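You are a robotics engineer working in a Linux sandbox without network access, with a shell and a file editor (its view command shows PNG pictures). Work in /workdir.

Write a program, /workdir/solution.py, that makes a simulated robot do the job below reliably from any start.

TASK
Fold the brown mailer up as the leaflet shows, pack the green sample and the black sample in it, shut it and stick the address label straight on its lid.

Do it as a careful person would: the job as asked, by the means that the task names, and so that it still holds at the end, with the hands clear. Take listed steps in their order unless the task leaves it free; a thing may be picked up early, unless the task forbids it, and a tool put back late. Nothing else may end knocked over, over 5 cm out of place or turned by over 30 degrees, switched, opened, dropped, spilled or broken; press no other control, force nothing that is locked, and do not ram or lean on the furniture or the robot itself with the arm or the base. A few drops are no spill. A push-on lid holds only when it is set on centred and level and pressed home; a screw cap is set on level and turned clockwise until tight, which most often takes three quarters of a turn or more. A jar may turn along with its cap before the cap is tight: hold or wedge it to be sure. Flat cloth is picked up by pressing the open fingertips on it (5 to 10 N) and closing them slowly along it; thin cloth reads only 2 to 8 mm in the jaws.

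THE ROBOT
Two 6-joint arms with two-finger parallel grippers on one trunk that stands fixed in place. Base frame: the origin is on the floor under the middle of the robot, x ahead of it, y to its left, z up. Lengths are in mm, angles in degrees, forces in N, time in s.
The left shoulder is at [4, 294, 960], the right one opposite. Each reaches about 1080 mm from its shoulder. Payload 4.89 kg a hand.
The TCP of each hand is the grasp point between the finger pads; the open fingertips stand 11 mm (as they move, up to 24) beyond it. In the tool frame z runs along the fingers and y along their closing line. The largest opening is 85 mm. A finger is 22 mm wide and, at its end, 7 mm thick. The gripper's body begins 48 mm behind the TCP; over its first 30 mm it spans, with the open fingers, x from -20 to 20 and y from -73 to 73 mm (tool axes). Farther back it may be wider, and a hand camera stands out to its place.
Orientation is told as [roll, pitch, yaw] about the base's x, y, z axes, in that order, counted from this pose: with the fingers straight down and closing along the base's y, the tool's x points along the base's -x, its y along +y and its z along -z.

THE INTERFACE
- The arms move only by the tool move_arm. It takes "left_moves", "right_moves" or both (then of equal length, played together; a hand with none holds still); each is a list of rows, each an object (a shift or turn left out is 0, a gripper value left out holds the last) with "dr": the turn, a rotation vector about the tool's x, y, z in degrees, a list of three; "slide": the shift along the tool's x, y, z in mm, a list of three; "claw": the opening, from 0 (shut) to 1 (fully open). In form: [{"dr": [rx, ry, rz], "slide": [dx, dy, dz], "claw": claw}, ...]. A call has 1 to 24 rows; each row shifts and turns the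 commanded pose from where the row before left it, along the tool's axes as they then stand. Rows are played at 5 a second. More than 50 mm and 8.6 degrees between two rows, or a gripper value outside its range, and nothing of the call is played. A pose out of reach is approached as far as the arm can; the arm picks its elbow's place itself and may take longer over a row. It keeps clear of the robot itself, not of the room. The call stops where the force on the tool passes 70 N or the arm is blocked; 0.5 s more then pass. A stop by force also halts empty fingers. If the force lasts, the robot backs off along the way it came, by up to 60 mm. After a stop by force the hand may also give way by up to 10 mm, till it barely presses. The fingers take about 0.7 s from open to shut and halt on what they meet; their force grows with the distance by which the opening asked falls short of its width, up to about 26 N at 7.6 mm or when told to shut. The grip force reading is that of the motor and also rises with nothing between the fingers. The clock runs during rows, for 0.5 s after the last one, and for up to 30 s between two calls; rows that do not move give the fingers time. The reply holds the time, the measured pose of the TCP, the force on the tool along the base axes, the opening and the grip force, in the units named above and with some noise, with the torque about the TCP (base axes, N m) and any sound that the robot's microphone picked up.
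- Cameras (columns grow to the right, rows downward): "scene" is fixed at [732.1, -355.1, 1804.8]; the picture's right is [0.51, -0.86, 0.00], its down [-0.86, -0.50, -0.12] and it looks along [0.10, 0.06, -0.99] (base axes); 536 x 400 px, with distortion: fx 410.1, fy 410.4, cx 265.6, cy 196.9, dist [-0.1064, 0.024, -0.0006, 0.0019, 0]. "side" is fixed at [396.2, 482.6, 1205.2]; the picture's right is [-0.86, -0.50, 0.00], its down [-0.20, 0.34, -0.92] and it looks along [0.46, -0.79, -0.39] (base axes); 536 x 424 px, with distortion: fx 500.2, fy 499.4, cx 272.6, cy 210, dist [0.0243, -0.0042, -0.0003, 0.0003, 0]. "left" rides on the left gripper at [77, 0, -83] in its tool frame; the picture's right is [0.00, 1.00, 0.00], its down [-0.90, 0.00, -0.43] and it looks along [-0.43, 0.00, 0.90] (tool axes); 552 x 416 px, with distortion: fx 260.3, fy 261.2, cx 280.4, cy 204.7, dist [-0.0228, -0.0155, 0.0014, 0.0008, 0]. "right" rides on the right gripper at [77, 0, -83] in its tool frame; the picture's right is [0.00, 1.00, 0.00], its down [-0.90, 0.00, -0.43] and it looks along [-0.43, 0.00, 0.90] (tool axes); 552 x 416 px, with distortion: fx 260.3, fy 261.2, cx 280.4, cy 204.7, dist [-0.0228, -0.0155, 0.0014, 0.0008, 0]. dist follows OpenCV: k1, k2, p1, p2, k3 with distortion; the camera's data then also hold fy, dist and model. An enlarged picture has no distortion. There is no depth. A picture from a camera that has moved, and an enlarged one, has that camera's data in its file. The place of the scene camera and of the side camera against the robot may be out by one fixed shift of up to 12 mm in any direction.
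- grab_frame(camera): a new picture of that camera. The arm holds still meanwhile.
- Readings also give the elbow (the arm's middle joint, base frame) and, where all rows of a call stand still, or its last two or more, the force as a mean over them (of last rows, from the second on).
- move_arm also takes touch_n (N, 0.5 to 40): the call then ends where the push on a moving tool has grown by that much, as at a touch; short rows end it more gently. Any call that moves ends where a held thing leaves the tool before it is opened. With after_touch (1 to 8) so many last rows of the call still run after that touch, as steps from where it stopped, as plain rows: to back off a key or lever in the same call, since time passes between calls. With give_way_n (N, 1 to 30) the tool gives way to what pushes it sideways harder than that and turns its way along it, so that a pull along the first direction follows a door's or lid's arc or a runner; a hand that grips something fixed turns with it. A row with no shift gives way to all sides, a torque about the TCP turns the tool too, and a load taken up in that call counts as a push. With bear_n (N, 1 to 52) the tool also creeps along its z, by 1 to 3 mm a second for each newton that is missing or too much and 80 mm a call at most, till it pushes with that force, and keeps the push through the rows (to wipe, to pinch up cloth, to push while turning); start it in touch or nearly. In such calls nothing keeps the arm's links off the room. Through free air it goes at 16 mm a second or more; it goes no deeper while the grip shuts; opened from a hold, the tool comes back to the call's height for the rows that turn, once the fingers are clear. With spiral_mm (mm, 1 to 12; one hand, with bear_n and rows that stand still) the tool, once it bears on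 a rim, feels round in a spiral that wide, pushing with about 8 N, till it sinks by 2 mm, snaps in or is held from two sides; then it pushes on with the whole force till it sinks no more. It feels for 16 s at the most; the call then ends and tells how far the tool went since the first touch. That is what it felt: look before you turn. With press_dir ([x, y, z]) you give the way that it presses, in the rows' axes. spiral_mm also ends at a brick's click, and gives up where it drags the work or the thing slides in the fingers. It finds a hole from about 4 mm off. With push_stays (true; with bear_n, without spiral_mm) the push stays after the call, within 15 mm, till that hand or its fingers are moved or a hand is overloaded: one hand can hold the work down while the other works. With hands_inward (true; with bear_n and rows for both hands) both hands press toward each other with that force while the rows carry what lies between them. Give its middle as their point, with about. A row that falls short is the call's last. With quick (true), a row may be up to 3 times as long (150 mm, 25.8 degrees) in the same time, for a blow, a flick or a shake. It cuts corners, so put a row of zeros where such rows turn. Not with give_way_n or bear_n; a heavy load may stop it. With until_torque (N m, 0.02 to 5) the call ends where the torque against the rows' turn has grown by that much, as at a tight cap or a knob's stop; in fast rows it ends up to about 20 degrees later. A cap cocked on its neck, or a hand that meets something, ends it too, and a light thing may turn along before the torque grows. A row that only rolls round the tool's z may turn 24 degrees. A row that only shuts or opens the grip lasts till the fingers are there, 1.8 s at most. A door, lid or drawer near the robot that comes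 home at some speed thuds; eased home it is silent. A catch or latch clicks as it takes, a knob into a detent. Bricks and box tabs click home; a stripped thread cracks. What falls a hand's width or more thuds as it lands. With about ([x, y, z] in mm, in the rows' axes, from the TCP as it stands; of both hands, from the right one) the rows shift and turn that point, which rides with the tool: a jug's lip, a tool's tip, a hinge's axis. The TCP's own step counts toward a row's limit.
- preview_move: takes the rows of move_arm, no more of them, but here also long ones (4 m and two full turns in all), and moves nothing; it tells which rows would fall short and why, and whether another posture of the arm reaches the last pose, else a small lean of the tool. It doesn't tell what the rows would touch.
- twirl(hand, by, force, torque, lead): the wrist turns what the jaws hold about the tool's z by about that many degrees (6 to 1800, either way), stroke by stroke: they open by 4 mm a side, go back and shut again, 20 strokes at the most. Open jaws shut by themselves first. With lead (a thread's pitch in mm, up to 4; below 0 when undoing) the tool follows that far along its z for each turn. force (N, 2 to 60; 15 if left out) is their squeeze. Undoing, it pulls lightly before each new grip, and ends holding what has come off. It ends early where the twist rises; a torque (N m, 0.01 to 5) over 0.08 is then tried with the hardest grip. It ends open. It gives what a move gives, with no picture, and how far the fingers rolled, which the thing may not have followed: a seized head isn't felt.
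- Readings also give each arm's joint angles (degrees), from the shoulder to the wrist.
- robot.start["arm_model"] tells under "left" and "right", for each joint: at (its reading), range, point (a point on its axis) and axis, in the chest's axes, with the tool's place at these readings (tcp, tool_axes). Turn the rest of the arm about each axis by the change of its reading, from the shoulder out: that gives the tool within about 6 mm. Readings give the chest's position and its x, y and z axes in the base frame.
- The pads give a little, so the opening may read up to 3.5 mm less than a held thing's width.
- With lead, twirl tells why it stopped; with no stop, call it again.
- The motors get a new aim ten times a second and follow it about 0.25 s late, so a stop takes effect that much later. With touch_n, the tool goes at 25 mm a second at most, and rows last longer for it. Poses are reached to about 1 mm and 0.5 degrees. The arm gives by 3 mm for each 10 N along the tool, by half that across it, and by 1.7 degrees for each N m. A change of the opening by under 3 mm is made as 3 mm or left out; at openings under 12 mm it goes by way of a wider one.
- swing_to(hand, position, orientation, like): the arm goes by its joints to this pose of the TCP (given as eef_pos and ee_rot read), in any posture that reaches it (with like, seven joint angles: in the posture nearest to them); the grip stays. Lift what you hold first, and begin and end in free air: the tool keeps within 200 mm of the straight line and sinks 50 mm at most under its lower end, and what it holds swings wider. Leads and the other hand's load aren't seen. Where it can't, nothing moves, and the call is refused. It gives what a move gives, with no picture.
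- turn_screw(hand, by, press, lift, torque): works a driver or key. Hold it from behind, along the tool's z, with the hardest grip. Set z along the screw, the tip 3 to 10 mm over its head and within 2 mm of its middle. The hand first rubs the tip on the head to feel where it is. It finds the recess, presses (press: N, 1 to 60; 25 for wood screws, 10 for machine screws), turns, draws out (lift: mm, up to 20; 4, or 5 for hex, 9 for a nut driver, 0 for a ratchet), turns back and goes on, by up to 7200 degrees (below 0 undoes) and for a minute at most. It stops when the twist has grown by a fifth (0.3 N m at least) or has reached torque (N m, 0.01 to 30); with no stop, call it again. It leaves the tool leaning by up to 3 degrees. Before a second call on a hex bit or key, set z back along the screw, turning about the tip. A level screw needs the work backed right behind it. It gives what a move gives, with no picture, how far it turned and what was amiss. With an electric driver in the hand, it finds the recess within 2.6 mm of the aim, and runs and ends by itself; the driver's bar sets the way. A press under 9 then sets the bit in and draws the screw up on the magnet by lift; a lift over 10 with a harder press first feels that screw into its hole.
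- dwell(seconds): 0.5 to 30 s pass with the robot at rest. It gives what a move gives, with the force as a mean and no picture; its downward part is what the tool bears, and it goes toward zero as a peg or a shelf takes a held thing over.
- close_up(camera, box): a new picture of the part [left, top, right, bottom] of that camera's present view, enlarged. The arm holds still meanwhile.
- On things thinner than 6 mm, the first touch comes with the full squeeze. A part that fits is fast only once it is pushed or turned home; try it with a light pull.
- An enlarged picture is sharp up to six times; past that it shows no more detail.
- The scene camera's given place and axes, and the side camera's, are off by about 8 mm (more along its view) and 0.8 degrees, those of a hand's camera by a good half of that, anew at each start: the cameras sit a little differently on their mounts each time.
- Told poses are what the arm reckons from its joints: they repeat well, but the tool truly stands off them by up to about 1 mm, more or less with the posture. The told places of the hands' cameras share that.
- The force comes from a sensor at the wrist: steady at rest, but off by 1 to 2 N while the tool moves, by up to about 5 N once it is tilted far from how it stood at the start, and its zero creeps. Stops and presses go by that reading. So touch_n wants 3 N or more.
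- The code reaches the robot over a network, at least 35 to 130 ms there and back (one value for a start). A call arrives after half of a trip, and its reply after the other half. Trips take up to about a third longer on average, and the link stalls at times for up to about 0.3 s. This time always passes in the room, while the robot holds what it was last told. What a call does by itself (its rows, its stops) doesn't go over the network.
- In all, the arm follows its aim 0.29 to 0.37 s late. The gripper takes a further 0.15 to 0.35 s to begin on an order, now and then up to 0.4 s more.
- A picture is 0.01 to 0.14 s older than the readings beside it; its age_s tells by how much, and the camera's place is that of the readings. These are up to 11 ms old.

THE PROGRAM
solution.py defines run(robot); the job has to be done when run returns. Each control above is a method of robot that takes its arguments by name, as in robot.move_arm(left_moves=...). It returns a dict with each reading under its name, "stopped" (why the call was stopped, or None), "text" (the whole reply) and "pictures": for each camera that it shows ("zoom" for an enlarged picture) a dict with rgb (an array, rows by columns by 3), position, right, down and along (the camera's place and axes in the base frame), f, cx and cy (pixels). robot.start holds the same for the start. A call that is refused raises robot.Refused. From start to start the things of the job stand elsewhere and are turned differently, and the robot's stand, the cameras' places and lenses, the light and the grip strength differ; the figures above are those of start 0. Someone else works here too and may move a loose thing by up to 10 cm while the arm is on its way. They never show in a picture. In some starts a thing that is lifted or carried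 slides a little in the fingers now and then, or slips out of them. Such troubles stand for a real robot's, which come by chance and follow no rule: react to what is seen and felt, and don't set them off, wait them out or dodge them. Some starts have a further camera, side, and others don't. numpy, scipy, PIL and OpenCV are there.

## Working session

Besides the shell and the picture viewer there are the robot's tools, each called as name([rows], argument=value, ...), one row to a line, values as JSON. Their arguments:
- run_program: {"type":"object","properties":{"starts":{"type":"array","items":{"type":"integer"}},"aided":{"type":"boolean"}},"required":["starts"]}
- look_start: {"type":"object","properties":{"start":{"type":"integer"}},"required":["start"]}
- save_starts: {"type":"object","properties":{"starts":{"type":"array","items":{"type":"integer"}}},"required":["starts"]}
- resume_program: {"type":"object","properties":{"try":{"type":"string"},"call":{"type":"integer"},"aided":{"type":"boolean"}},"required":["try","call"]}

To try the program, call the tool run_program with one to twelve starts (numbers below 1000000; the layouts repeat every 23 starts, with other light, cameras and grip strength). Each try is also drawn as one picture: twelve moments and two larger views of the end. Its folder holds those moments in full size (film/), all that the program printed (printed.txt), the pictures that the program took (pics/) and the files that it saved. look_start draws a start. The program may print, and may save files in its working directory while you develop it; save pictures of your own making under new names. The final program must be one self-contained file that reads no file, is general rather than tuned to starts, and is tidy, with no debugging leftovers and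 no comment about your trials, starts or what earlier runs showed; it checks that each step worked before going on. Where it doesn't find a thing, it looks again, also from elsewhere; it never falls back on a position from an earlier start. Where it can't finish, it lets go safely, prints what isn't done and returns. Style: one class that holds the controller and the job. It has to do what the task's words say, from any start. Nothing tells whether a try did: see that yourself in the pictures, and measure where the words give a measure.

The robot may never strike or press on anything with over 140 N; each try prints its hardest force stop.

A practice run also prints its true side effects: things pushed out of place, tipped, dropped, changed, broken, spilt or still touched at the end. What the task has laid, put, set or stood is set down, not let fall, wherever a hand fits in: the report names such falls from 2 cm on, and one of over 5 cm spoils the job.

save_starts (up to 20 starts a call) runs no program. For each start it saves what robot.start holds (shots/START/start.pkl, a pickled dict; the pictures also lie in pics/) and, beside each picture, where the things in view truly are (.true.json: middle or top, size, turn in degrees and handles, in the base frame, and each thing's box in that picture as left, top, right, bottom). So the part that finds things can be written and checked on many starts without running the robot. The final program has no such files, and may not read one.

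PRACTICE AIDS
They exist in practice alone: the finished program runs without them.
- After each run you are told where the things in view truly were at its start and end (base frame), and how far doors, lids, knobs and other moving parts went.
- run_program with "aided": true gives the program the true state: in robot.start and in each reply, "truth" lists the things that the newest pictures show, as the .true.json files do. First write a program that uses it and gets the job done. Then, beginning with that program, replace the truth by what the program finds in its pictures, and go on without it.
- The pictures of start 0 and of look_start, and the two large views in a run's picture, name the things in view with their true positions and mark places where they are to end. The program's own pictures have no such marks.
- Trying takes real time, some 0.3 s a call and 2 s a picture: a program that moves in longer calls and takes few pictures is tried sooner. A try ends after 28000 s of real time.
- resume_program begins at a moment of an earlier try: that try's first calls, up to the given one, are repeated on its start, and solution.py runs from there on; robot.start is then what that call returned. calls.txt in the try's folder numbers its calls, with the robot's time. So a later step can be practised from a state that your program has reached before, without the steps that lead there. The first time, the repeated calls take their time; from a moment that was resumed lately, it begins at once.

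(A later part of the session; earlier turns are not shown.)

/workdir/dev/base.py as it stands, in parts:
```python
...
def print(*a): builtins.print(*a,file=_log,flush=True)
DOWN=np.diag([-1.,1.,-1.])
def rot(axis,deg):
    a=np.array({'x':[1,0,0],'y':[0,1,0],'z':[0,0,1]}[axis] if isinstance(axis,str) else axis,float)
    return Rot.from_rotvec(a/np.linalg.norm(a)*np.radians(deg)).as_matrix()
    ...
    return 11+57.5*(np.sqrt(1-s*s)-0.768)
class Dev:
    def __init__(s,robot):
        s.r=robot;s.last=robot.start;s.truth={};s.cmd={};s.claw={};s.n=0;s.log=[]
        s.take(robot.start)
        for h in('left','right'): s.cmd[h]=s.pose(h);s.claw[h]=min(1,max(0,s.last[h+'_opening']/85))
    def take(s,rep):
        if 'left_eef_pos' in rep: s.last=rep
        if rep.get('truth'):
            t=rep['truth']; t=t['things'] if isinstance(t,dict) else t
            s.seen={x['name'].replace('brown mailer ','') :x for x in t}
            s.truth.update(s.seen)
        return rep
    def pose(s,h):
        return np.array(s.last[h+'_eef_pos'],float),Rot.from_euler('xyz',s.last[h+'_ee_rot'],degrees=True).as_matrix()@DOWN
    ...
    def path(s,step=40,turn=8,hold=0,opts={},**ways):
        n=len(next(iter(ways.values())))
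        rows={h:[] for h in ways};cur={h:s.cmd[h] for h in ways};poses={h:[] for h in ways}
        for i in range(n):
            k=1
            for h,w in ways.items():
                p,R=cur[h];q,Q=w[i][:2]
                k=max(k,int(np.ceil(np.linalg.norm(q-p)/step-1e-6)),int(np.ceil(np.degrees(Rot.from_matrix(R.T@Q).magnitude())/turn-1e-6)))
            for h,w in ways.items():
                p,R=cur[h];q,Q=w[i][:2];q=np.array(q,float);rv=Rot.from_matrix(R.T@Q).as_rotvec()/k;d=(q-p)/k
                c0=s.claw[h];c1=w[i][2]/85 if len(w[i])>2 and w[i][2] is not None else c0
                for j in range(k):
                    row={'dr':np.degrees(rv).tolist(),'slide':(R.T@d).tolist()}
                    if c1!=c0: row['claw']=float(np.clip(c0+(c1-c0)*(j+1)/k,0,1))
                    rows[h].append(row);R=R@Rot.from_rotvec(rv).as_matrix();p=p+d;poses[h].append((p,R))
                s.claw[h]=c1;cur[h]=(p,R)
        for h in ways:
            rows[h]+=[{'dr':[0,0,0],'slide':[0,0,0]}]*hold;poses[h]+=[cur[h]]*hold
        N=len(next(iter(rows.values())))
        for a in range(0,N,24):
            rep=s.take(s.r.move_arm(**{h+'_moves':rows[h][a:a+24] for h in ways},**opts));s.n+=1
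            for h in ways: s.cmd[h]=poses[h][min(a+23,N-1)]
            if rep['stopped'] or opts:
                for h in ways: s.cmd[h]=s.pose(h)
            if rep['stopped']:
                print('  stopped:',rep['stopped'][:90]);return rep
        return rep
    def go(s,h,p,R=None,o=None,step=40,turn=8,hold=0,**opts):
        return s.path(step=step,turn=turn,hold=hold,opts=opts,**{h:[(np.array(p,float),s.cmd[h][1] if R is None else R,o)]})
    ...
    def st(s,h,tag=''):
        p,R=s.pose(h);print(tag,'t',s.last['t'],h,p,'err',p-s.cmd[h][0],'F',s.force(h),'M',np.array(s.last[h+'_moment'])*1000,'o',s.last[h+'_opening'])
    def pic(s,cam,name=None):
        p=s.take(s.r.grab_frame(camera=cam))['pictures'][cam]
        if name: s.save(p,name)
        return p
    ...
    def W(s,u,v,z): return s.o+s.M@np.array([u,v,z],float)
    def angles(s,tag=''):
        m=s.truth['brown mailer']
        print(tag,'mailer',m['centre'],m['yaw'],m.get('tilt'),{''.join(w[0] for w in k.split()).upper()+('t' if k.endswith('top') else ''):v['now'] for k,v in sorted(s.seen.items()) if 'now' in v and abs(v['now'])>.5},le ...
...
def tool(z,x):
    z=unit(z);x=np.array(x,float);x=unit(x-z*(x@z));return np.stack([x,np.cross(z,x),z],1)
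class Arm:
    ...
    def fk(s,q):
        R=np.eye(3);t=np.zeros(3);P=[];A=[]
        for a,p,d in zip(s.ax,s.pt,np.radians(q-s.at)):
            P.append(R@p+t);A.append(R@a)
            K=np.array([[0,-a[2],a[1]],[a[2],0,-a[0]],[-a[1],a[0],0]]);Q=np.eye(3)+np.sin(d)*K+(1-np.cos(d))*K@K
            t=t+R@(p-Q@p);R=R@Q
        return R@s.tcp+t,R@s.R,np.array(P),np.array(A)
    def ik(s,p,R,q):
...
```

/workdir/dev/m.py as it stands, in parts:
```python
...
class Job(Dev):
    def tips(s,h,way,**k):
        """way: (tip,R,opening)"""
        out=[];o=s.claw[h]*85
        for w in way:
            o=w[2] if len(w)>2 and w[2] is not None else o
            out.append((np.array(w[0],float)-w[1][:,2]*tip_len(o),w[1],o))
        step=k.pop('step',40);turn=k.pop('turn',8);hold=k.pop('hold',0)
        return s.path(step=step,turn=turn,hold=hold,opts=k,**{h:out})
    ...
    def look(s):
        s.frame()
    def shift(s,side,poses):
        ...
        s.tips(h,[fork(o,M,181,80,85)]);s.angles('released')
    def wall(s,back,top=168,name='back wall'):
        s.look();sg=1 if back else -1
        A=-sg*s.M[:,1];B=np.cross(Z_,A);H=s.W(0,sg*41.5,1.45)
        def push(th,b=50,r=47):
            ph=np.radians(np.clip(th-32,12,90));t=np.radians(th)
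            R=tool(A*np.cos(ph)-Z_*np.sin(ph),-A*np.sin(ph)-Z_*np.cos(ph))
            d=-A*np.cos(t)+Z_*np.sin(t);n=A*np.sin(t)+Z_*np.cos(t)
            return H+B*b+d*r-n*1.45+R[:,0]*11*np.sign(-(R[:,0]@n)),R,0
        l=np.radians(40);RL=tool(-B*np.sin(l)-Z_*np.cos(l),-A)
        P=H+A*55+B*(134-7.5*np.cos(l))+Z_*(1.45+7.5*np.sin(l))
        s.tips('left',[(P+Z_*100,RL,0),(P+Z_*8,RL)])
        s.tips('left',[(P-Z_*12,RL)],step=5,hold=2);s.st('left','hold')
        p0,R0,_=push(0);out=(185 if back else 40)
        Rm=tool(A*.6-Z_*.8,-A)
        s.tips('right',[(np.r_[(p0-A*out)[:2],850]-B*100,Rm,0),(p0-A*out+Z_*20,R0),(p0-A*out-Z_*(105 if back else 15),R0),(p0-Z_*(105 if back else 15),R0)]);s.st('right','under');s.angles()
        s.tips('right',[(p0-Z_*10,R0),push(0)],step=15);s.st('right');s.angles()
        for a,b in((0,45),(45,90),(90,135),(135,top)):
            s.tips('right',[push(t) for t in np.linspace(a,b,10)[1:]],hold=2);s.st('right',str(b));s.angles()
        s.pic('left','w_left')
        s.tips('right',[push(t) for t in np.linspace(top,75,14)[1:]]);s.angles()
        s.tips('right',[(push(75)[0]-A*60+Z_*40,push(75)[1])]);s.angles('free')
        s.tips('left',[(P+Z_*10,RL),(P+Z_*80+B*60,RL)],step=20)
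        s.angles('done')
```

View /workdir/runs/010_start19/film.png

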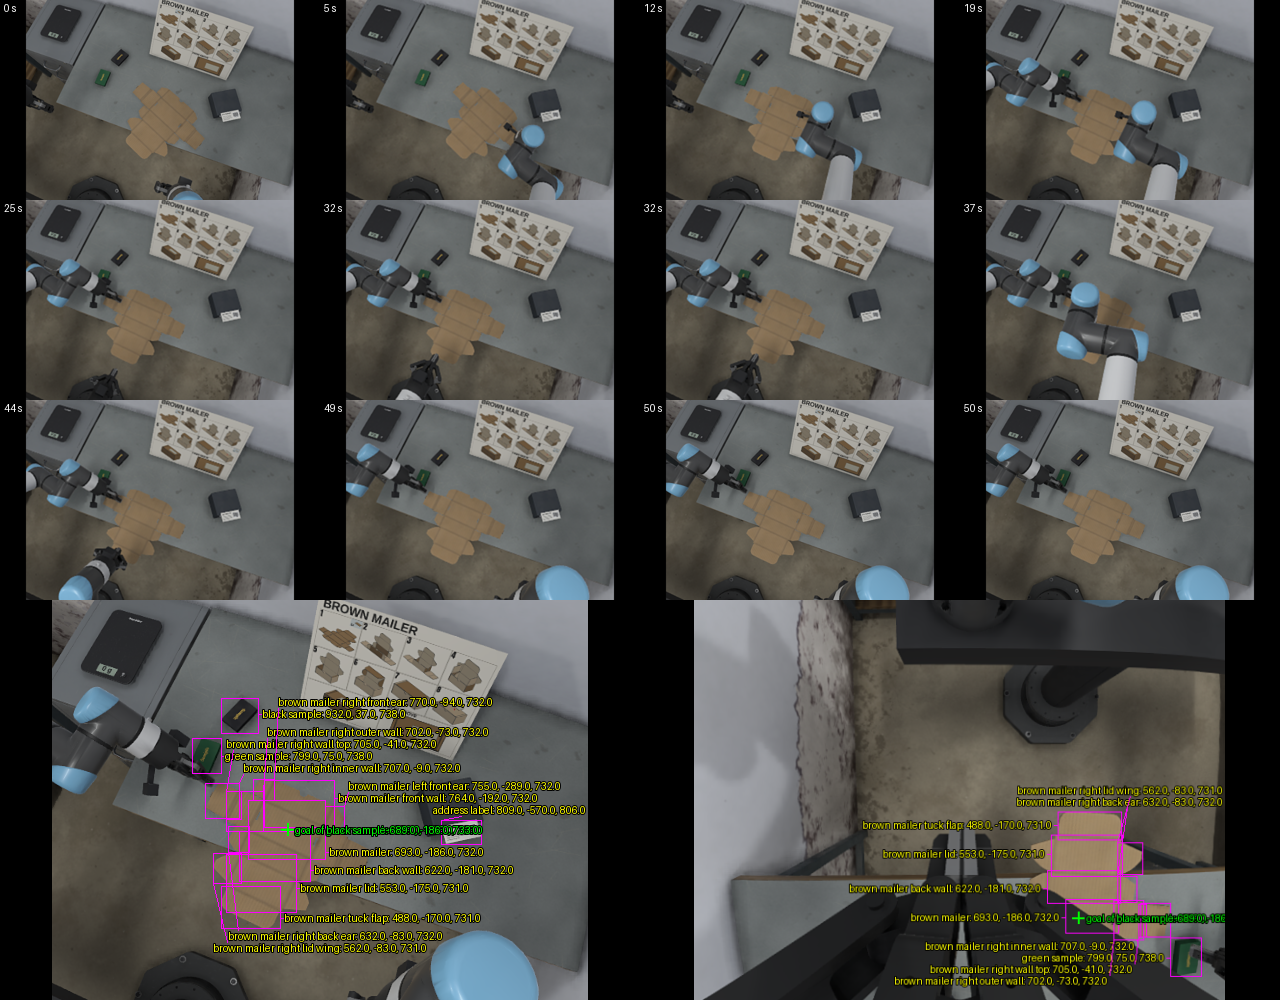

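```bash
cd /workdir && cat > dev/kin.py <<'EOF'
import os;os.chdir('/tmp')
exec(open('/workdir/dev/base.py').read());print=builtins.print
d=pickle.load(open('/workdir/shots/19/start.pkl','rb'))
A={h:Arm(d['arm_model'][h],np.array(d['chest position'])) for h in('left','right')}
X_,Y_,Z_=np.eye(3)
def t(h,tip,R,name='',L=24):
    a=A[h];p=np.array(tip)-L*R[:,2];q=a.at.copy();p0,R0=a.fk(q)[:2]
    rv=Rot.from_matrix(R0.T@R).as_rotvec()
    for k in np.linspace(0,1,12): q,e=a.ik(p0+(p-p0)*k,R0@Rot.from_rotvec(rv*k).as_matrix(),q)
    P=a.fk(q)[2]
    print(name,h,q,'err %.0f'%e,'OUT' if ((q<a.lim[:,0])|(q>a.lim[:,1])).any() else '','w1',P[3].round(),'w2',P[4].round())
EOF
cat > /tmp/c2.py <<'EOF'
exec(open('/workdir/dev/kin.py').read())
print(A['right'].lim.T)
def RR(ph,yaw=0):
    ph=np.radians(ph);return rot('z',yaw)@tool(X_*np.cos(ph)-Z_*np.sin(ph),-X_*np.sin(ph)-Z_*np.cos(ph))
for e in (590,660):
  for ph in (12,20,30):
    for tip in ([e-17,-400,800],[e-17,-400,640],[e-17,-120,640],[e-17,-120,725]):
        t('right',tip,RR(ph),'%d %d %s'%(e,ph,tip))
t('right',[420,-130,740],RR(12))
EOF
python3 /tmp/c2.py
```

```text
[[-170.  -95.    2.  -66. -170. -175.]
 [ 170.  112.  164.  273.  170.  175.]]
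590 12 [573, -400, 800] right [-27.4  72.7 140.4 289.6  63.3  -6.1] err 0 OUT w1 [ 234. -502.  758.] w2 [ 292. -389.  758.]
590 12 [573, -400, 640] right [-27.4  96.1 120.  292.6  63.3  -6.1] err 0 OUT w1 [ 234. -502.  598.] w2 [ 292. -389.  598.]
590 12 [573, -120, 640] right [ 29.9  87.  104.7 267.9 119.2   6.8] err 0  w1 [ 355. -242.  598.] w2 [ 292. -132.  598.]
590 12 [573, -120, 725] right [ 29.9  75.1 114.6 265.9 119.2   6.8] err 0  w1 [ 355. -242.  683.] w2 [ 292. -132.  683.]
590 20 [573, -400, 800] right [-26.2  65.3 144.8 278.1  65.5  -9.5] err 0 OUT w1 [ 233. -497.  798.] w2 [ 289. -383.  798.]
590 20 [573, -400, 640] right [-26.2  91.1 125.8 284.9  65.5  -9.5] err 0 OUT w1 [ 233. -497.  638.] w2 [ 289. -383.  638.]
590 20 [573, -120, 640] right [ 29.2  81.6 110.6 259.6 117.2  10.8] err 0  w1 [ 351. -250.  639.] w2 [ 289. -139.  639.]
590 20 [573, -120, 725] right [ 29.2  69.2 119.6 256.2 117.3  10.8] err 0  w1 [ 351. -250.  724.] w2 [ 289. -139.  724.]
590 30 [573, -400, 800] right [-24.2  53.6 148.3 259.6  69.2 -12.6] err 0  w1 [ 242. -494.  849.] w2 [ 294. -378.  849.]
590 30 [573, -400, 640] right [-24.2  83.4 131.8 272.9  69.2 -12.6] err 0  w1 [ 242. -494.  689.] w2 [ 294. -378.  689.]
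590 30 [573, -120, 640] right [ 27.8  74.4 116.5 247.8 113.8  14.8] err 0  w1 [ 353. -258.  689.] w2 [ 294. -145.  689.]
590 30 [573, -120, 725] right [ 27.8  61.2 124.3 242.4 113.8  14.8] err 0  w1 [ 353. -258.  774.] w2 [ 294. -145.  774.]
660 12 [643, -400, 800] right [-20.9  66.1 131.2 274.5  69.6  -4.5] err 0 OUT w1 [ 317. -511.  758.] w2 [ 362. -392.  758.]
660 12 [643, -400, 640] right [-20.9  90.2 112.8 280.2  69.6  -4.5] err 0 OUT w1 [ 317. -511.  598.] w2 [ 362. -392.  598.]
660 12 [643, -120, 640] right [ 25.2  86.1  97.9 260.8 114.6   5.6] err 0  w1 [ 416. -245.  598.] w2 [ 362. -130.  598.]
660 12 [643, -120, 725] right [ 25.2  74.3 107.5 258.6 114.6   5.6] err 0  w1 [ 416. -245.  683.] w2 [ 362. -130.  683.]
660 20 [643, -400, 800] right [-20.2  59.2 135.  262.9  71.   -7.2] err 0  w1 [ 315. -507.  798.] w2 [ 359. -388.  798.]
660 20 [643, -400, 640] right [-20.2  84.8 118.3 272.   71.   -7.2] err 0  w1 [ 315. -507.  638.] w2 [ 359. -388.  638.]
660 20 [643, -120, 640] right [ 24.6  80.6 103.6 252.4 113.1   8.9] err 0  w1 [ 412. -251.  638.] w2 [ 359. -136.  638.]
660 20 [643, -120, 725] right [ 24.6  68.6 112.2 248.9 113.1   8.9] err 0  w1 [ 412. -251.  723.] w2 [ 359. -136.  723.]
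660 30 [643, -400, 800] right [-19.   49.4 137.7 245.7  73.6  -9.8] err 0  w1 [ 322. -503.  848.] w2 [ 363. -383.  848.]
660 30 [643, -400, 640] right [-19.   77.3 123.7 259.5  73.6  -9.8] err 0  w1 [ 322. -503.  688.] w2 [ 363. -383.  688.]
660 30 [643, -120, 640] right [ 23.6  73.6 109.  240.4 110.3  12.3] err 0  w1 [ 414. -258.  688.] w2 [ 364. -141.  689.]
660 30 [643, -120, 725] right [ 23.6  61.2 116.3 235.2 110.3  12.3] err 0  w1 [ 414. -258.  773.] w2 [ 364. -141.  773.]
 right [ 45.1  77.2 128.1 278.5 133.9  11.8] err 0 OUT w1 [ 229. -240.  700.] w2 [ 139. -150.  700.]
```

```bash
cd /workdir && cat > /tmp/c2.py <<'EOF'
exec(open('/workdir/dev/kin.py').read())
def RR(ph,yaw=0):
    ph=np.radians(ph);return rot('z',yaw)@tool(X_*np.cos(ph)-Z_*np.sin(ph),-X_*np.sin(ph)-Z_*np.cos(ph))
e=590
for yaw in (-30,30,50):
  for ph in (15,25):
    for tip in ([e-17,-330,800],[e-17,-330,630],[e-17,-220,630]):
        t('right',tip,RR(ph,yaw),'%d %d %s'%(yaw,ph,tip))
for e in (590,660):
  for ph in (15,):
    for tip in ([e-17,30,800],[e-17,30,630],[e-17,-220,630],[e-17,-220,725]):
        t('left',tip,RR(ph,0),'%d %d %s'%(0,ph,tip))
  t('left',[e+87,-220,745],RR(80),'end')
EOF
python3 /tmp/c2.py
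```

```text
-30 15 [573, -330, 800] right [ 15.3  61.8 128.8 259.8 133.4  14.7] err 0  w1 [ 350. -333.  776.] w2 [ 316. -211.  776.]
-30 15 [573, -330, 630] right [ 15.3  87.6 110.6 267.3 133.4  14.7] err 0  w1 [ 350. -333.  606.] w2 [ 316. -211.  606.]
-30 15 [573, -220, 630] right [ 30.7  84.7 103.2 249.1 147.4  24.8] err 0  w1 [ 374. -225.  611.] w2 [ 309. -116.  611.]
-30 25 [573, -330, 800] right [ 13.5  52.7 134.2 244.2 128.6  21.8] err 0  w1 [ 341. -345.  828.] w2 [ 312. -222.  828.]
-30 25 [573, -330, 630] right [ 13.5  80.7 118.5 256.5 128.6  21.8] err 0  w1 [ 341. -345.  658.] w2 [ 312. -222.  658.]
-30 25 [573, -220, 630] right [ 28.9  77.  111.8 236.8 140.9  35. ] err 0  w1 [ 367. -243.  668.] w2 [ 305. -132.  668.]
30 15 [573, -330, 800] right [-34.8  66.2 141.4 265.5  29.1 -28.8] err 0  w1 [ 234. -532.  784.] w2 [ 307. -428.  784.]
30 15 [573, -330, 630] right [-34.8  92.6 121.  271.5  29.1 -28.8] err 0  w1 [ 234. -532.  614.] w2 [ 307. -428.  614.]
30 15 [573, -220, 630] right [-12.8  91.8 117.5 279.3  49.  -13.5] err 0 OUT w1 [ 289. -465.  605.] w2 [ 317. -341.  605.]
30 25 [573, -330, 800] right [-31.7  54.5 146.7 246.6  37.  -38.2] err 0  w1 [ 238. -522.  841.] w2 [ 304. -414.  841.]
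30 25 [573, -330, 630] right [-31.7  85.1 128.9 259.4  37.  -38.2] err 0  w1 [ 238. -522.  671.] w2 [ 304. -414.  671.]
30 25 [573, -220, 630] right [-10.6  84.7 124.5 267.7  53.9 -19.9] err 0  w1 [ 289. -456.  657.] w2 [ 313. -331.  657.]
50 15 [573, -330, 800] right [-38.7  48.1 143.4 196.6  15.1 -84.7] err 0  w1 [ 251. -564.  860.] w2 [ 330. -464.  860.]
50 15 [573, -330, 630] right [-38.7  79.4 127.9 212.3  15.1 -84.8] err 0  w1 [ 251. -564.  690.] w2 [ 330. -464.  690.]
50 15 [573, -220, 630] right [-22.1  87.7 117.9 254.5  23.2 -38.8] err 0  w1 [ 299. -510.  624.] w2 [ 347. -392.  624.]
50 25 [573, -330, 800] right [-36.   39.3 144.1 191.9  25.3 -80.6] err 0  w1 [ 263. -559.  898.] w2 [ 338. -457.  898.]
50 25 [573, -330, 630] right [-36.   72.8 131.3 212.6  25.3 -80.6] err 0  w1 [ 263. -559.  728.] w2 [ 338. -457.  728.]
50 25 [573, -220, 630] right [-19.5  79.5 125.5 241.9  31.9 -48.5] err 0  w1 [ 300. -498.  682.] w2 [ 343. -378.  682.]
0 15 [573, 30, 800] left [ 40.   61.3 112.7 244.7 128.4  12.3] err 0  w1 [372. 148. 774.] w2 [291.  51. 775.]
0 15 [573, 30, 630] left [ 40.   85.1  96.3 252.1 128.4  12.3] err 0  w1 [372. 148. 605.] w2 [291.  51. 605.]
0 15 [573, -220, 630] left [ 57.   92.5  55.6 211.9 144.1  21.7] err 0  w1 [ 399. -114.  609.] w2 [ 292. -183.  609.]
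0 15 [573, -220, 725] left [ 57.   80.1  67.  210.9 144.1  21.7] err 0  w1 [ 398. -114.  704.] w2 [ 292. -183.  704.]
end left [ 39.3  64.8  47.3 119.9  96.3  38.9] err 0  w1 [634. -59. 993.] w2 [ 554. -157.  993.]
0 15 [643, 30, 800] left [ 34.8  62.4 105.4 239.8 123.5  10.2] err 0  w1 [433. 152. 774.] w2 [361.  48. 774.]
0 15 [643, 30, 630] left [ 34.8  85.4  89.4 246.7 123.5  10.2] err 0  w1 [433. 152. 604.] w2 [361.  48. 604.]
0 15 [643, -220, 630] left [ 52.3  96.1  45.6 208.1 139.8  18.5] err 0  w1 [ 462. -111.  607.] w2 [ 361. -188.  607.]
0 15 [643, -220, 725] left [ 52.3  83.3  58.4 208.  139.8  18.5] err 0  w1 [ 462. -110.  702.] w2 [ 361. -188.  702.]
end left [ 36.5  75.5  25.3 108.9  95.9  36. ] err 0  w1 [697. -59. 993.] w2 [ 621. -161.  993.]
```

```bash
cd /workdir && cat > /tmp/c2.py <<'EOF'
exec(open('/workdir/dev/kin.py').read())
def RR(ph,yaw=0):
    ph=np.radians(ph);return rot('z',yaw)@tool(X_*np.cos(ph)-Z_*np.sin(ph),-X_*np.sin(ph)-Z_*np.cos(ph))
for e in (585,660):
  for r,th,ph in ((215,10,30),(215,-8,30),(170,-9,30),(165,25,30),(140,38,28),(100,50,28),(47,60,28)):
        t('right',[e+30-r*np.cos(np.radians(th)),-120,730+r*np.sin(np.radians(th))],RR(ph),'%d %d %d'%(r,th,ph))
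EOF
python3 /tmp/c2.py
```

```text
215 10 30 right [ 44.7  56.6 142.3 249.8 127.5  26.3] err 0  w1 [ 217. -255.  823.] w2 [ 128. -164.  823.]
215 -8 30 right [ 44.9  69.6 136.3 256.6 127.7  26.5] err 0  w1 [ 216. -255.  756.] w2 [ 127. -165.  756.]
170 -9 30 right [ 39.1  67.7 133.6 254.6 123.1  22.1] err 0  w1 [ 250. -256.  756.] w2 [ 170. -158.  756.]
165 25 30 right [ 37.1  48.9 139.7 242.7 121.5  20.7] err 0  w1 [ 265. -257.  852.] w2 [ 188. -155.  852.]
140 38 28 right [ 33.6  47.3 136.4 241.2 119.2  17.3] err 0  w1 [ 295. -256.  857.] w2 [ 225. -150.  857.]
100 50 28 right [ 29.7  49.1 131.3 238.9 115.9  15. ] err 0  w1 [ 333. -256.  846.] w2 [ 270. -146.  846.]
47 60 28 right [ 26.8  55.3 124.8 239.3 113.5  13.4] err 0  w1 [ 368. -256.  810.] w2 [ 311. -143.  810.]
215 10 30 right [ 35.7  55.2 136.5 246.2 120.4  19.8] err 0  w1 [ 275. -257.  819.] w2 [ 201. -154.  819.]
215 -8 30 right [ 35.8  67.3 131.  252.9 120.5  19.9] err 0  w1 [ 274. -257.  752.] w2 [ 200. -154.  752.]
170 -9 30 right [ 31.6  65.6 127.5 248.9 117.   17.1] err 0  w1 [ 310. -258.  754.] w2 [ 244. -149.  754.]
165 25 30 right [ 30.1  48.5 132.5 237.3 115.8  16.2] err 0  w1 [ 326. -258.  850.] w2 [ 262. -148.  850.]
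140 38 28 right [ 27.6  47.6 128.6 235.3 114.2  13.8] err 0  w1 [ 358. -256.  855.] w2 [ 299. -144.  855.]
100 50 28 right [ 24.8  49.9 122.7 232.3 111.7  12.2] err 0  w1 [ 398. -256.  845.] w2 [ 345. -141.  845.]
47 60 28 right [ 22.6  56.1 115.7 231.9 109.9  11.1] err 0  w1 [ 434. -256.  809.] w2 [ 385. -139.  809.]
```

```bash
cd /workdir && python3 - <<'EOF'
s=open('dev/base.py').read()
s=s.replace("""            if rep['stopped'] or opts:
""","""            extra=[l for l in rep['text'].split('\\n') if not l.startswith(('t:','left_','right_','chest','truth'))]
            if extra: print('  text:',' | '.join(extra)[:400])
            for h in ways:
                if not rep['stopped'] and not opts and np.linalg.norm(s.pose(h)[0]-s.cmd[h][0])>30: s.st(h,'SHORT');print(s.last[h+'_joint angles']);raise Quit()
            if rep['stopped'] or opts:
""").replace("class Dev:","class Quit(Exception): pass\nclass Dev:")
open('dev/base.py','w').write(s)
s=open('dev/m.py').read()
s=s[:s.index("    def wall(")]+'''    def home(s,h):
        s.go(h,[500,250 if h=='left' else -450,950],DOWN)
    def wall(s,back,top=168):
        s.look();sg=1 if back else -1
        A=-sg*s.M[:,1];B=-np.cross(Z_,A);H=s.W(0,sg*41.5,1.45)
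        def push(th,b=50,r=47):
            ph=np.radians(np.clip(th-32,15,78));t=np.radians(th)
            R=tool(A*np.cos(ph)-Z_*np.sin(ph),-A*np.sin(ph)-Z_*np.cos(ph))
            d=-A*np.cos(t)+Z_*np.sin(t);n=A*np.sin(t)+Z_*np.cos(t)
            return H+B*b+d*r-n*1.45+R[:,0]*11*np.sign(-(R[:,0]@n)),R,0
        def push2(th):
            p,R,_=push(min(th,150));t=np.radians(th);n=A*np.sin(t)+Z_*np.cos(t)
            if th>150:
                d=-A*np.cos(t)+Z_*np.sin(t);p=H+B*50+d*47-n*1.45+R[:,0]*11
                p=p-n*max(0,(R[:,0]@n)*22)
            return push(th) if th<=150 else (p,R,0)
        l=np.radians(40);RL=tool(-B*np.sin(l)-Z_*np.cos(l),-A)
        P=H+A*55+B*(134-7.5*np.cos(l))+Z_*(1.45+7.5*np.sin(l))
        s.tips('right',[(P+Z_*100,RL,0),(P+Z_*8,RL)])
        s.tips('right',[(P-Z_*18,RL)],step=6,hold=2);s.st('right','hold')
        p0,R0,_=push(0)
        if back: way=[(p0-B*250-A*20+Z_*120,R0,0),(p0-B*250-A*10-Z_*95,R0),(p0-A*10-Z_*95,R0)]
        else: way=[(p0-A*40+Z_*120,R0,0),(p0-A*35-Z_*15,R0),(p0-Z_*15,R0)]
        s.tips('left',way);s.st('left','under');s.angles()
        s.pic('left','under')
        s.tips('left',[(p0-Z_*10,R0),push(0)],step=15);s.st('left');s.angles()
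        for a,b in((0,45),(45,90),(90,135),(135,top)):
            s.tips('left',[push2(t) for t in np.linspace(a,b,10)[1:]],hold=2);s.st('left',str(b));s.angles()
        s.pic('right','w_right')
        s.tips('left',[push2(t) for t in np.linspace(top,75,14)[1:]]);s.angles()
        s.tips('left',[(push(75)[0]-A*60+Z_*40,push(75)[1])]);s.angles('free')
        s.tips('right',[(P+Z_*10,RL),(P+Z_*80+B*60,RL)],step=20)
        s.angles('done')
'''
open('dev/m.py','w').write(s)
EOF
cat > dev/r.py <<'EOF'
def run(robot):
    s=Job(robot);s.pic('scene');s.angles()
    try:
        s.wall(True)
        s.home('left');s.pic('scene','a')
        s.shift(-1,[(682,-170,135),(682,-170,180),(675,-170,225),(665,-170,274)])
        s.pic('scene','end')
    except Quit: pass
EOF
cat dev/base.py dev/m.py dev/r.py > solution.py
```

```text
(no output)
```

resume_program(try="runs/010_start19", call=8, aided=true)

```text
start 19: the program ran to its end; ended at 78 s after 27 calls; force stops 0; side effects: none; picture: runs/011_start19/film.png
truly, at the start (base frame, mm): brown mailer middle [732.0, -298.0, 731.0], turned 67.0 degrees; green sample middle [799.0, 75.0, 738.0], turned 1.0 degrees; brown mailer inside top [729.0, -297.0, 733.0], turned 67.0 degrees; black sample middle [932.0, 37.0, 738.0], turned 160.0 degrees; address label middle [809.0, -570.0, 806.0], turned -59.0 degrees; brown mailer left lid wing middle [567.0, -329.0, 731.0], turned to 0.0 degrees (shut 90.0, open 0.0); brown mailer left back ear middle [630.0, -361.0, 731.0], turned to 0.0 degrees (shut 90.0, open 0.0); brown mailer left inner wall middle [662.0, -462.0, 731.0], turned to -0.0 degrees (shut 90.0, open 0.0); brown mailer tuck flap middle [543.0, -217.0, 731.0], turned to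 -0.0 degrees (shut 90.0, open 0.0); brown mailer left wall top middle [675.0, -432.0, 731.0], turned to -0.0 degrees (shut 90.0, open 0.0); brown mailer lid middle [603.0, -243.0, 731.0], turned to -0.0 degrees (shut 90.0, open 0.0); brown mailer left outer wall middle [688.0, -402.0, 731.0], turned to -0.0 degrees (shut 90.0, open 0.0); brown mailer back wall middle [667.0, -270.0, 731.0], turned to -0.0 degrees (shut 90.0, open 0.0); brown mailer left front ear middle [757.0, -415.0, 731.0], turned to -0.0 degrees (shut 90.0, open 0.0); brown mailer right lid wing middle [641.0, -158.0, 731.0], turned to 0.0 degrees (shut 90.0, open 0.0); brown mailer right back ear middle [707.0, -181.0, 731.0], turned to 0.0 degrees (shut 90.0, open 0.0)
truly, at the end (base frame, mm): brown mailer middle [641.0, -170.0, 731.0], turned -94.0 degrees; green sample middle [799.0, 75.0, 738.0], turned 1.0 degrees; brown mailer inside top [645.0, -170.0, 733.0], turned -94.0 degrees; black sample middle [932.0, 37.0, 738.0], turned 160.0 degrees; address label middle [809.0, -570.0, 806.0], turned -59.0 degrees; brown mailer left inner wall middle [652.0, 8.0, 732.0], turned to 0.0 degrees (shut 90.0, open 0.0); brown mailer left wall top middle [650.0, -24.0, 732.0], turned to -0.0 degrees (shut 90.0, open 0.0); brown mailer left lid wing middle [714.0, -81.0, 826.0], turned to -0.0 degrees (shut 90.0, open 0.0); brown mailer left outer wall middle [648.0, -57.0, 732.0], turned to 0.0 degrees (shut 90.0, open 0.0); brown mailer left back ear middle [699.0, -76.0, 757.0], turned to -10.1 degrees (shut 90.0, open 0.0); brown mailer left front ear middle [578.0, -68.0, 732.0], turned to 1.3 degrees (shut 90.0, open 0.0); brown mailer lid middle [708.0, -174.0, 827.0], turned to 0.8 degrees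 (shut 90.0, open 0.0); brown mailer back wall middle [690.0, -173.0, 760.0], turned to 74.5 degrees (shut 90.0, open 0.0); brown mailer tuck flap middle [724.0, -175.0, 891.0], turned to 1.4 degrees (shut 90.0, open 0.0); brown mailer front wall middle [570.0, -165.0, 732.0], turned to 0.1 degrees (shut 90.0, open 0.0); brown mailer right lid wing middle [701.0, -267.0, 826.0], turned to 0.0 degrees (shut 90.0, open 0.0)
truly, parts that move: brown mailer left lid wing turns from 90 (shut) to 0 (open) degrees: 0 at the start, 0 to 0 on the way, -0 at the end; brown mailer left back ear turns from 90 (shut) to 0 (open) degrees: 0 at the start, -24.3 to 0 on the way, -10.1 at the end; brown mailer left inner wall turns from 90 (shut) to 0 (open) degrees: -0 at the start, -0 to 0.3 on the way, 0 at the end; brown mailer tuck flap turns from 90 (shut) to 0 (open) degrees: -0 at the start, -0 to 1.4 on the way, 1.4 at the end; brown mailer left wall top turns from 90 (shut) to 0 (open) degrees: -0 at the start, -0 to 3.8 on the way, -0 at the end; brown mailer lid turns from 90 (shut) to 0 (open) degrees: -0 at the start, -0.1 to 9.9 on the way, 0.8 at the end; brown mailer left outer wall turns from 90 (shut) to 0 (open) degrees: -0 at the start, -0.3 to 2.3 on the way, 0 at the end; brown mailer back wall turns from 90 (shut) to 0 (open) degrees: -0 at the start, -0 to 148.5 on the way, 74.5 at the end
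```

```bash
cd /workdir && d=$(ls -d runs/* | tail -1); echo $d; cat $d/log.txt
```

```text
runs/011_start19
 mailer [693.0, -186.0, 732.0] 86.0 0 {} 16
  text: right joints allow a turn about the tool's z of: [190.0, -150.0]
  text: right joints allow a turn about the tool's z of: [190.0, -150.0]
hold t 22.4 right [ 697.2 -330.5  753.6] err [ 0.8 -0.2 15.5] F [-9.2  5.6 39.8] M [ 60. 350. 140.] o 0.0
  text: left joints allow a turn about the tool's z of: [190.0, -150.0]
under t 28.6 left [ 565.6 -226.8  630.2] err [ 0.4  0.4 -0.4] F [1.9 1.6 1.3] M [ -20.  300. -170.] o 0.0
 mailer [694.0, -186.0, 732.0] 86.0 0 {'LWTt': 2.1} 16
  text: left joints allow a turn about the tool's z of: [190.0, -150.0]
 t 30.9 left [ 573.8 -227.8  724. ] err [-1.4  0.1 -1.6] F [-5.5  1.1 -5.1] M [   0.   90. -120.] o 0.0
 mailer [694.0, -186.0, 732.0] 86.0 0 {'BW': 18.8, 'LWTt': 2.2, 'L': 9.9, 'TF': 1.1} 16
  text: left joints allow a turn about the tool's z of: [190.0, -150.0]
45 t 33.8 left [ 586.9 -229.   758.5] err [-1.  -0.2 -0.8] F [-2.3  0.  -2.3] M [ -10.  300. -190.] o 0.0
 mailer [695.0, -187.0, 740.0] 85.0 4 {'BW': 37.8, 'LFE': 1.3, 'LOW': 2.3, 'LWTt': 3.8, 'L': 1.0, 'TF': 1.4} 16
  text: left joints allow a turn about the tool's z of: [210.0, -130.0]
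90 t 36.7 left [ 624.8 -230.4  792.2] err [ 0.2  0.9 -0.8] F [-2.3  2.  -1.2] M [-210.  130. -110.] o 0.0
 mailer [696.0, -186.0, 734.0] 85.0 2 {'BW': 87.9, 'LFE': 1.4, 'LOW': 1.3, 'LWTt': 3.0, 'L': 1.0, 'TF': 1.4} 16
  text: left joints allow a turn about the tool's z of: [210.0, -140.0]
135 t 39.6 left [ 665.2 -233.6  787.5] err [0.7 0.5 0.5] F [-2.2 -0.5  2.9] M [30. 10.  0.] o 0.0
 mailer [696.0, -186.0, 732.0] 85.0 0 {'BW': 133.3, 'LFE': 1.4, 'LWTt': 3.0, 'L': 1.0, 'TF': 1.4} 16
  text: left joints allow a turn about the tool's z of: [210.0, -140.0]
168 t 42.5 left [ 675.7 -235.5  777.7] err [-2.3 -0.4 13.8] F [-15.2   7.9  26.6] M [130. -70.  80.] o 0.0
 mailer [699.0, -187.0, 731.0] 84.0 0 {'BW': 148.3, 'LBE': -23.7, 'LFE': 1.4, 'LWTt': 3.0, 'L': 1.0, 'RBE': -23.6, 'TF': 1.4} 16
  text: left joints allow a turn about the tool's z of: [210.0, -140.0]
 mailer [699.0, -187.0, 732.0] 84.0 0 {'BW': 80.2, 'LBE': -10.1, 'LFE': 1.4, 'LWTt': 2.9, 'L': 0.8, 'TF': 1.4} 16
  text: left joints allow a turn about the tool's z of: [210.0, -130.0]
free mailer [699.0, -187.0, 732.0] 84.0 0 {'BW': 80.2, 'LBE': -10.1, 'LFE': 1.4, 'LWTt': 2.9, 'L': 0.8, 'TF': 1.4} 16
  text: right joints allow a turn about the tool's z of: [200.0, -150.0]
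done mailer [698.0, -187.0, 731.0] 84.0 0 {'BW': 79.8, 'LBE': -10.1, 'LFE': 1.4, 'LWTt': 1.3, 'L': 0.8, 'RBE': -10.1, 'TF': 1.4} 16
  text: left joints allow a turn about the tool's z of: [180.0, -170.0]
  text: right joints allow a turn about the tool's z of: [80.0, -260.0]
  text: right joints allow a turn about the tool's z of: [80.0, -260.0]
down t 59.8 right [ 678.8 -373.2  742.4] err [0.5 0.8 0.4] F [-0.1  0.   0. ] M [-10.  10.   0.] o 85.3
  text: right joints allow a turn about the tool's z of: [80.0, -260.0]
forked t 61.5 right [ 678.7 -373.2  745.6] err [0.4 0.8 0.5] F [-0.3  0.1  0. ] M [-20. -40. -10.] o 77.1
 mailer [698.0, -187.0, 731.0] 84.0 0 {'BW': 79.8, 'LBE': -10.1, 'LFE': 1.4, 'LWTt': 1.3, 'L': 0.8, 'TF': 1.4} 16
  text: right joints allow a turn about the tool's z of: [80.0, -260.0]
wedged t 63.0 right [ 679.4 -365.1  744.8] err [0.2 0.9 0.1] F [0.3 0.2 0. ] M [-30.  60.   0.] o 77.1
 mailer [698.0, -187.0, 731.0] 84.0 0 {'BW': 79.8, 'LBE': -10.1, 'LFE': 1.4, 'LWTt': 1.3, 'L': 0.8, 'TF': 1.4} 16
  text: right joints allow a turn about the tool's z of: [130.0, -220.0]
moved t 66.1 right [ 809.4 -295.9  744.8] err [0.1 1.4 0.1] F [0.2 0.1 0.3] M [ 10. -20. -30.] o 77.7
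(682, -170, 135) mailer [700.0, -159.0, 732.0] 128.0 0 {'BW': 77.6, 'LBE': -10.1, 'LFE': 1.4, 'L': 0.8, 'TF': 1.4} 16
  text: right joints allow a turn about the tool's z of: [160.0, -180.0]
moved t 69.0 right [ 861.6 -169.2  745.1] err [-0.4  0.8  0.4] F [ 0.1 -0.5  1.1] M [-20. -10.  10.] o 77.7
(682, -170, 180) mailer [686.0, -149.0, 732.0] 173.0 0 {'BW': 76.3, 'LBE': -10.1, 'LFE': 1.4, 'L': 0.8, 'TF': 1.4} 16
  text: right joints allow a turn about the tool's z of: [200.0, -140.0]
moved t 72.0 right [801.9 -42.  744.9] err [-0.4  0.7  0.2] F [ 1.4 -1.   2.1] M [60. 20.  0.] o 77.7
(675, -170, 225) mailer [662.0, -154.0, 732.0] -142.0 0 {'BW': 75.7, 'LBE': -10.1, 'LFE': 1.4, 'L': 0.8, 'RBE': -10.1, 'TF': 1.4} 16
  text: right joints allow a turn about the tool's z of: [240.0, -100.0]
moved t 74.9 right [651.4  10.4 744.9] err [-1.   0.8  0.2] F [ 0.1  0.  -0.5] M [30. 10. 10.] o 77.7
(665, -170, 274) mailer [641.0, -170.0, 732.0] -94.0 0 {'BW': 74.5, 'LBE': -10.1, 'LFE': 1.3, 'L': 0.8, 'RBE': -10.1, 'TF': 1.4} 16
  text: right joints allow a turn about the tool's z of: [240.0, -100.0]
  text: right joints allow a turn about the tool's z of: [240.0, -100.0]
released mailer [641.0, -170.0, 731.0] -94.0 0 {'BW': 74.5, 'LBE': -10.1, 'LFE': 1.3, 'L': 0.8, 'TF': 1.4} 16
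```

```bash
cd /workdir && sed -i "s/'chest','truth'))\]/'chest','truth')) and 'joints allow' not in l]/" dev/base.py && python3 - <<'EOF'
s=open('dev/m.py').read()
s=s.replace("""        for a,b in((0,45),(45,90),(90,135),(135,top)):
            s.tips('left',[push2(t) for t in np.linspace(a,b,10)[1:]],hold=2);s.st('left',str(b));s.angles()
        s.pic('right','w_right')
        s.tips('left',[push2(t) for t in np.linspace(top,75,14)[1:]]);s.angles()
""","""        s.tips('left',[push(t) for t in np.linspace(0,top,24)[1:]],hold=2);s.st('left','top');s.angles()
        s.tips('left',[push(t) for t in np.linspace(top,55,12)[1:]]);s.angles('rel')
        for i in range(2): s.take(s.r.dwell(seconds=6));s.angles('wait')
        s.tips('left',[push(t) for t in np.linspace(55,top,12)[1:]],hold=2);s.st('left','top');s.angles()
        for i in range(2): s.take(s.r.dwell(seconds=6));s.st('left');s.angles('held')
        s.tips('left',[push(t) for t in np.linspace(top,55,12)[1:]]);s.angles('rel')
        for i in range(2): s.take(s.r.dwell(seconds=6));s.angles('wait')
""").replace("push(75)[0]","push(55)[0]").replace("push(75)[1]","push(55)[1]")
open('dev/m.py','w').write(s)
EOF
cat > dev/r.py <<'EOF'
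def run(robot):
    s=Job(robot);s.pic('scene');s.angles()
    try:
        s.tips('right',[(s.W(-180,0,230),s.cmd['right'][1]),(s.W(180,-20,230),DOWN)])
        s.wall(False,140)
        s.home('left');s.pic('scene','a');s.angles()
    except Quit: pass
EOF
cat dev/base.py dev/m.py dev/r.py > solution.py
```

```text
(no output)
```

resume_program(try="runs/011_start19", call=35, aided=true)

```text
start 19: the program crashed; ended at 78 s after 1 calls; force stops 0; side effects: none; picture: runs/012_start19/film.png
truly, at the start (base frame, mm): brown mailer middle [732.0, -298.0, 731.0], turned 67.0 degrees; green sample middle [799.0, 75.0, 738.0], turned 1.0 degrees; brown mailer inside top [729.0, -297.0, 733.0], turned 67.0 degrees; black sample middle [932.0, 37.0, 738.0], turned 160.0 degrees; address label middle [809.0, -570.0, 806.0], turned -59.0 degrees; brown mailer left lid wing middle [567.0, -329.0, 731.0], turned to 0.0 degrees (shut 90.0, open 0.0); brown mailer left back ear middle [630.0, -361.0, 731.0], turned to 0.0 degrees (shut 90.0, open 0.0); brown mailer left inner wall middle [662.0, -462.0, 731.0], turned to -0.0 degrees (shut 90.0, open 0.0); brown mailer tuck flap middle [543.0, -217.0, 731.0], turned to -0.0 degrees (shut 90.0, open 0.0); brown mailer left wall top middle [675.0, -432.0, 731.0], turned to -0.0 degrees (shut 90.0, open 0.0); brown mailer lid middle [603.0, -243.0, 731.0], turned to -0.0 degrees (shut 90.0, open 0.0); brown mailer left outer wall middle [688.0, -402.0, 731.0], turned to -0.0 degrees (shut 90.0, open 0.0); brown mailer back wall middle [667.0, -270.0, 731.0], turned to -0.0 degrees (shut 90.0, open 0.0); brown mailer left front ear middle [757.0, -415.0, 731.0], turned to -0.0 degrees (shut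 90.0, open 0.0); brown mailer right lid wing middle [641.0, -158.0, 731.0], turned to 0.0 degrees (shut 90.0, open 0.0); brown mailer right back ear middle [707.0, -181.0, 731.0], turned to 0.0 degrees (shut 90.0, open 0.0)
truly, at the end (base frame, mm): brown mailer middle [641.0, -170.0, 731.0], turned -94.0 degrees; green sample middle [799.0, 75.0, 738.0], turned 1.0 degrees; brown mailer inside top [645.0, -170.0, 733.0], turned -94.0 degrees; black sample middle [932.0, 37.0, 738.0], turned 160.0 degrees; address label middle [809.0, -570.0, 806.0], turned -59.0 degrees; brown mailer left inner wall middle [652.0, 8.0, 732.0], turned to 0.0 degrees (shut 90.0, open 0.0); brown mailer left wall top middle [650.0, -24.0, 732.0], turned to -0.0 degrees (shut 90.0, open 0.0); brown mailer left lid wing middle [714.0, -81.0, 826.0], turned to -0.0 degrees (shut 90.0, open 0.0); brown mailer left outer wall middle [648.0, -57.0, 732.0], turned to 0.0 degrees (shut 90.0, open 0.0); brown mailer left back ear middle [699.0, -76.0, 757.0], turned to -10.1 degrees (shut 90.0, open 0.0); brown mailer left front ear middle [578.0, -68.0, 732.0], turned to 1.3 degrees (shut 90.0, open 0.0); brown mailer lid middle [708.0, -174.0, 827.0], turned to 0.8 degrees (shut 90.0, open 0.0); brown mailer back wall middle [690.0, -173.0, 760.0], turned to 74.5 degrees (shut 90.0, open 0.0); brown mailer tuck flap middle [724.0, -175.0, 891.0], turned to 1.4 degrees (shut 90.0, open 0.0); brown mailer front wall middle [570.0, -165.0, 732.0], turned to 0.1 degrees (shut 90.0, open 0.0); brown mailer right lid wing middle [701.0, -267.0, 826.0], turned to 0.0 degrees (shut 90.0, open 0.0)
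truly, parts that move: brown mailer left lid wing turns from 90 (shut) to 0 (open) degrees: 0 at the start, 0 to 0 on the way, -0 at the end; brown mailer left back ear turns from 90 (shut) to 0 (open) degrees: 0 at the start, -24.3 to 0 on the way, -10.1 at the end; brown mailer left inner wall turns from 90 (shut) to 0 (open) degrees: -0 at the start, -0 to 0.3 on the way, 0 at the end; brown mailer tuck flap turns from 90 (shut) to 0 (open) degrees: -0 at the start, -0 to 1.4 on the way, 1.4 at the end; brown mailer left wall top turns from 90 (shut) to 0 (open) degrees: -0 at the start, -0 to 3.8 on the way, -0 at the end; brown mailer lid turns from 90 (shut) to 0 (open) degrees: -0 at the start, -0.1 to 9.9 on the way, 0.8 at the end; brown mailer left outer wall turns from 90 (shut) to 0 (open) degrees: -0 at the start, -0.3 to 2.3 on the way, 0 at the end; brown mailer back wall turns from 90 (shut) to 0 (open) degrees: -0 at the start, -0 to 148.5 on the way, 74.5 at the end
Traceback (most recent call last):
  File "solution.py", line 190, in run
    s.tips('right',[(s.W(-180,0,230),s.cmd['right'][1]),(s.W(180,-20,230),DOWN)])
                     ~~~^^^^^^^^^^^^
  File "solution.py", line 95, in W
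    def W(s,u,v,z): return s.o+s.M@np.array([u,v,z],float)
                           ^^^
AttributeError: 'Job' object has no attribute 'o'. Did you mean: 'go'?
```

```bash
cd /workdir && d=$(ls -d runs/* | tail -1); echo $d; cat $d/log.txt; tail -3 runs/011_start19/calls.txt
```

```text
runs/012_start19
 mailer [641.0, -170.0, 731.0] -94.0 0 {'BW': 74.5, 'LBE': -10.1, 'LFE': 1.3, 'L': 0.8, 'TF': 1.4} 16
33 76.5 s move_arm
34 77.6 s move_arm
35 77.6 s grab_frame
```

```bash
cd /workdir && sed -i "s/s=Job(robot);s.pic('scene');s.angles()/s=Job(robot);s.pic('scene');s.frame();s.angles()/" dev/r.py && cat dev/base.py dev/m.py dev/r.py > solution.py
cat > dev/L.sh <<'EOF'
#!/bin/bash
cd /workdir; d=$(ls -d runs/* | tail -1); echo $d; cat $d/log.txt; tail -1 $d/calls.txt; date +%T
EOF
chmod +x dev/L.sh
```

```text
(no output)
```

resume_program(try="runs/011_start19", call=35, aided=true)

```text
start 19: the program ran to its end; ended at 155 s after 22 calls; force stops 0; side effects: none; picture: runs/013_start19/film.png
truly, at the start (base frame, mm): brown mailer middle [732.0, -298.0, 731.0], turned 67.0 degrees; green sample middle [799.0, 75.0, 738.0], turned 1.0 degrees; brown mailer inside top [729.0, -297.0, 733.0], turned 67.0 degrees; black sample middle [932.0, 37.0, 738.0], turned 160.0 degrees; address label middle [809.0, -570.0, 806.0], turned -59.0 degrees; brown mailer left lid wing middle [567.0, -329.0, 731.0], turned to 0.0 degrees (shut 90.0, open 0.0); brown mailer left back ear middle [630.0, -361.0, 731.0], turned to 0.0 degrees (shut 90.0, open 0.0); brown mailer left inner wall middle [662.0, -462.0, 731.0], turned to -0.0 degrees (shut 90.0, open 0.0); brown mailer tuck flap middle [543.0, -217.0, 731.0], turned to -0.0 degrees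 (shut 90.0, open 0.0); brown mailer left wall top middle [675.0, -432.0, 731.0], turned to -0.0 degrees (shut 90.0, open 0.0); brown mailer lid middle [603.0, -243.0, 731.0], turned to -0.0 degrees (shut 90.0, open 0.0); brown mailer left outer wall middle [688.0, -402.0, 731.0], turned to -0.0 degrees (shut 90.0, open 0.0); brown mailer back wall middle [667.0, -270.0, 731.0], turned to -0.0 degrees (shut 90.0, open 0.0); brown mailer left front ear middle [757.0, -415.0, 731.0], turned to -0.0 degrees (shut 90.0, open 0.0); brown mailer right lid wing middle [641.0, -158.0, 731.0], turned to 0.0 degrees (shut 90.0, open 0.0); brown mailer right back ear middle [707.0, -181.0, 731.0], turned to 0.0 degrees (shut 90.0, open 0.0)
truly, at the end (base frame, mm): brown mailer middle [647.0, -169.0, 731.0], turned -96.0 degrees; green sample middle [799.0, 75.0, 738.0], turned 1.0 degrees; brown mailer inside top [651.0, -170.0, 733.0], turned -96.0 degrees; black sample middle [932.0, 37.0, 738.0], turned 160.0 degrees; address label middle [809.0, -570.0, 806.0], turned -59.0 degrees; brown mailer right inner wall middle [628.0, -346.0, 732.0], turned to -0.0 degrees (shut 90.0, open 0.0); brown mailer right wall top middle [631.0, -314.0, 732.0], turned to 1.3 degrees (shut 90.0, open 0.0); brown mailer right lid wing middle [704.0, -269.0, 826.0], turned to 0.0 degrees (shut 90.0, open 0.0); brown mailer right back ear middle [688.0, -272.0, 757.0], turned to -10.5 degrees (shut 90.0, open 0.0); brown mailer right outer wall middle [635.0, -282.0, 731.0], turned to -0.0 degrees (shut 90.0, open 0.0); brown mailer right front ear middle [590.0, -261.0, 759.0], turned to -1.4 degrees (shut 90.0, open 0.0); brown mailer lid middle [715.0, -177.0, 827.0], turned to 0.7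 degrees (shut 90.0, open 0.0); brown mailer back wall middle [697.0, -175.0, 760.0], turned to 74.4 degrees (shut 90.0, open 0.0); brown mailer tuck flap middle [731.0, -178.0, 891.0], turned to 1.3 degrees (shut 90.0, open 0.0); brown mailer front wall middle [601.0, -164.0, 760.0], turned to 80.4 degrees (shut 90.0, open 0.0); label feeder middle [864.0, -538.0, 767.0], turned -59.0 degrees
truly, parts that move: brown mailer left lid wing turns from 90 (shut) to 0 (open) degrees: 0 at the start, 0 to 0 on the way, -0 at the end; brown mailer left back ear turns from 90 (shut) to 0 (open) degrees: 0 at the start, -10.1 to 0 on the way, -10.1 at the end; brown mailer left inner wall turns from 90 (shut) to 0 (open) degrees: -0 at the start, -0 to -0 on the way, 0 at the end; brown mailer tuck flap turns from 90 (shut) to 0 (open) degrees: -0 at the start, -0 to 1.4 on the way, 1.3 at the end; brown mailer left wall top turns from 90 (shut) to 0 (open) degrees: -0 at the start, -0 to -0 on the way, -0 at the end; brown mailer lid turns from 90 (shut) to 0 (open) degrees: -0 at the start, -0 to 0.8 on the way, 0.7 at the end; brown mailer left outer wall turns from 90 (shut) to 0 (open) degrees: -0 at the start, -0 to 0.1 on the way, 0.1 at the end; brown mailer back wall turns from 90 (shut) to 0 (open) degrees: -0 at the start, -0 to 74.5 on the way, 74.4 at the end
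```

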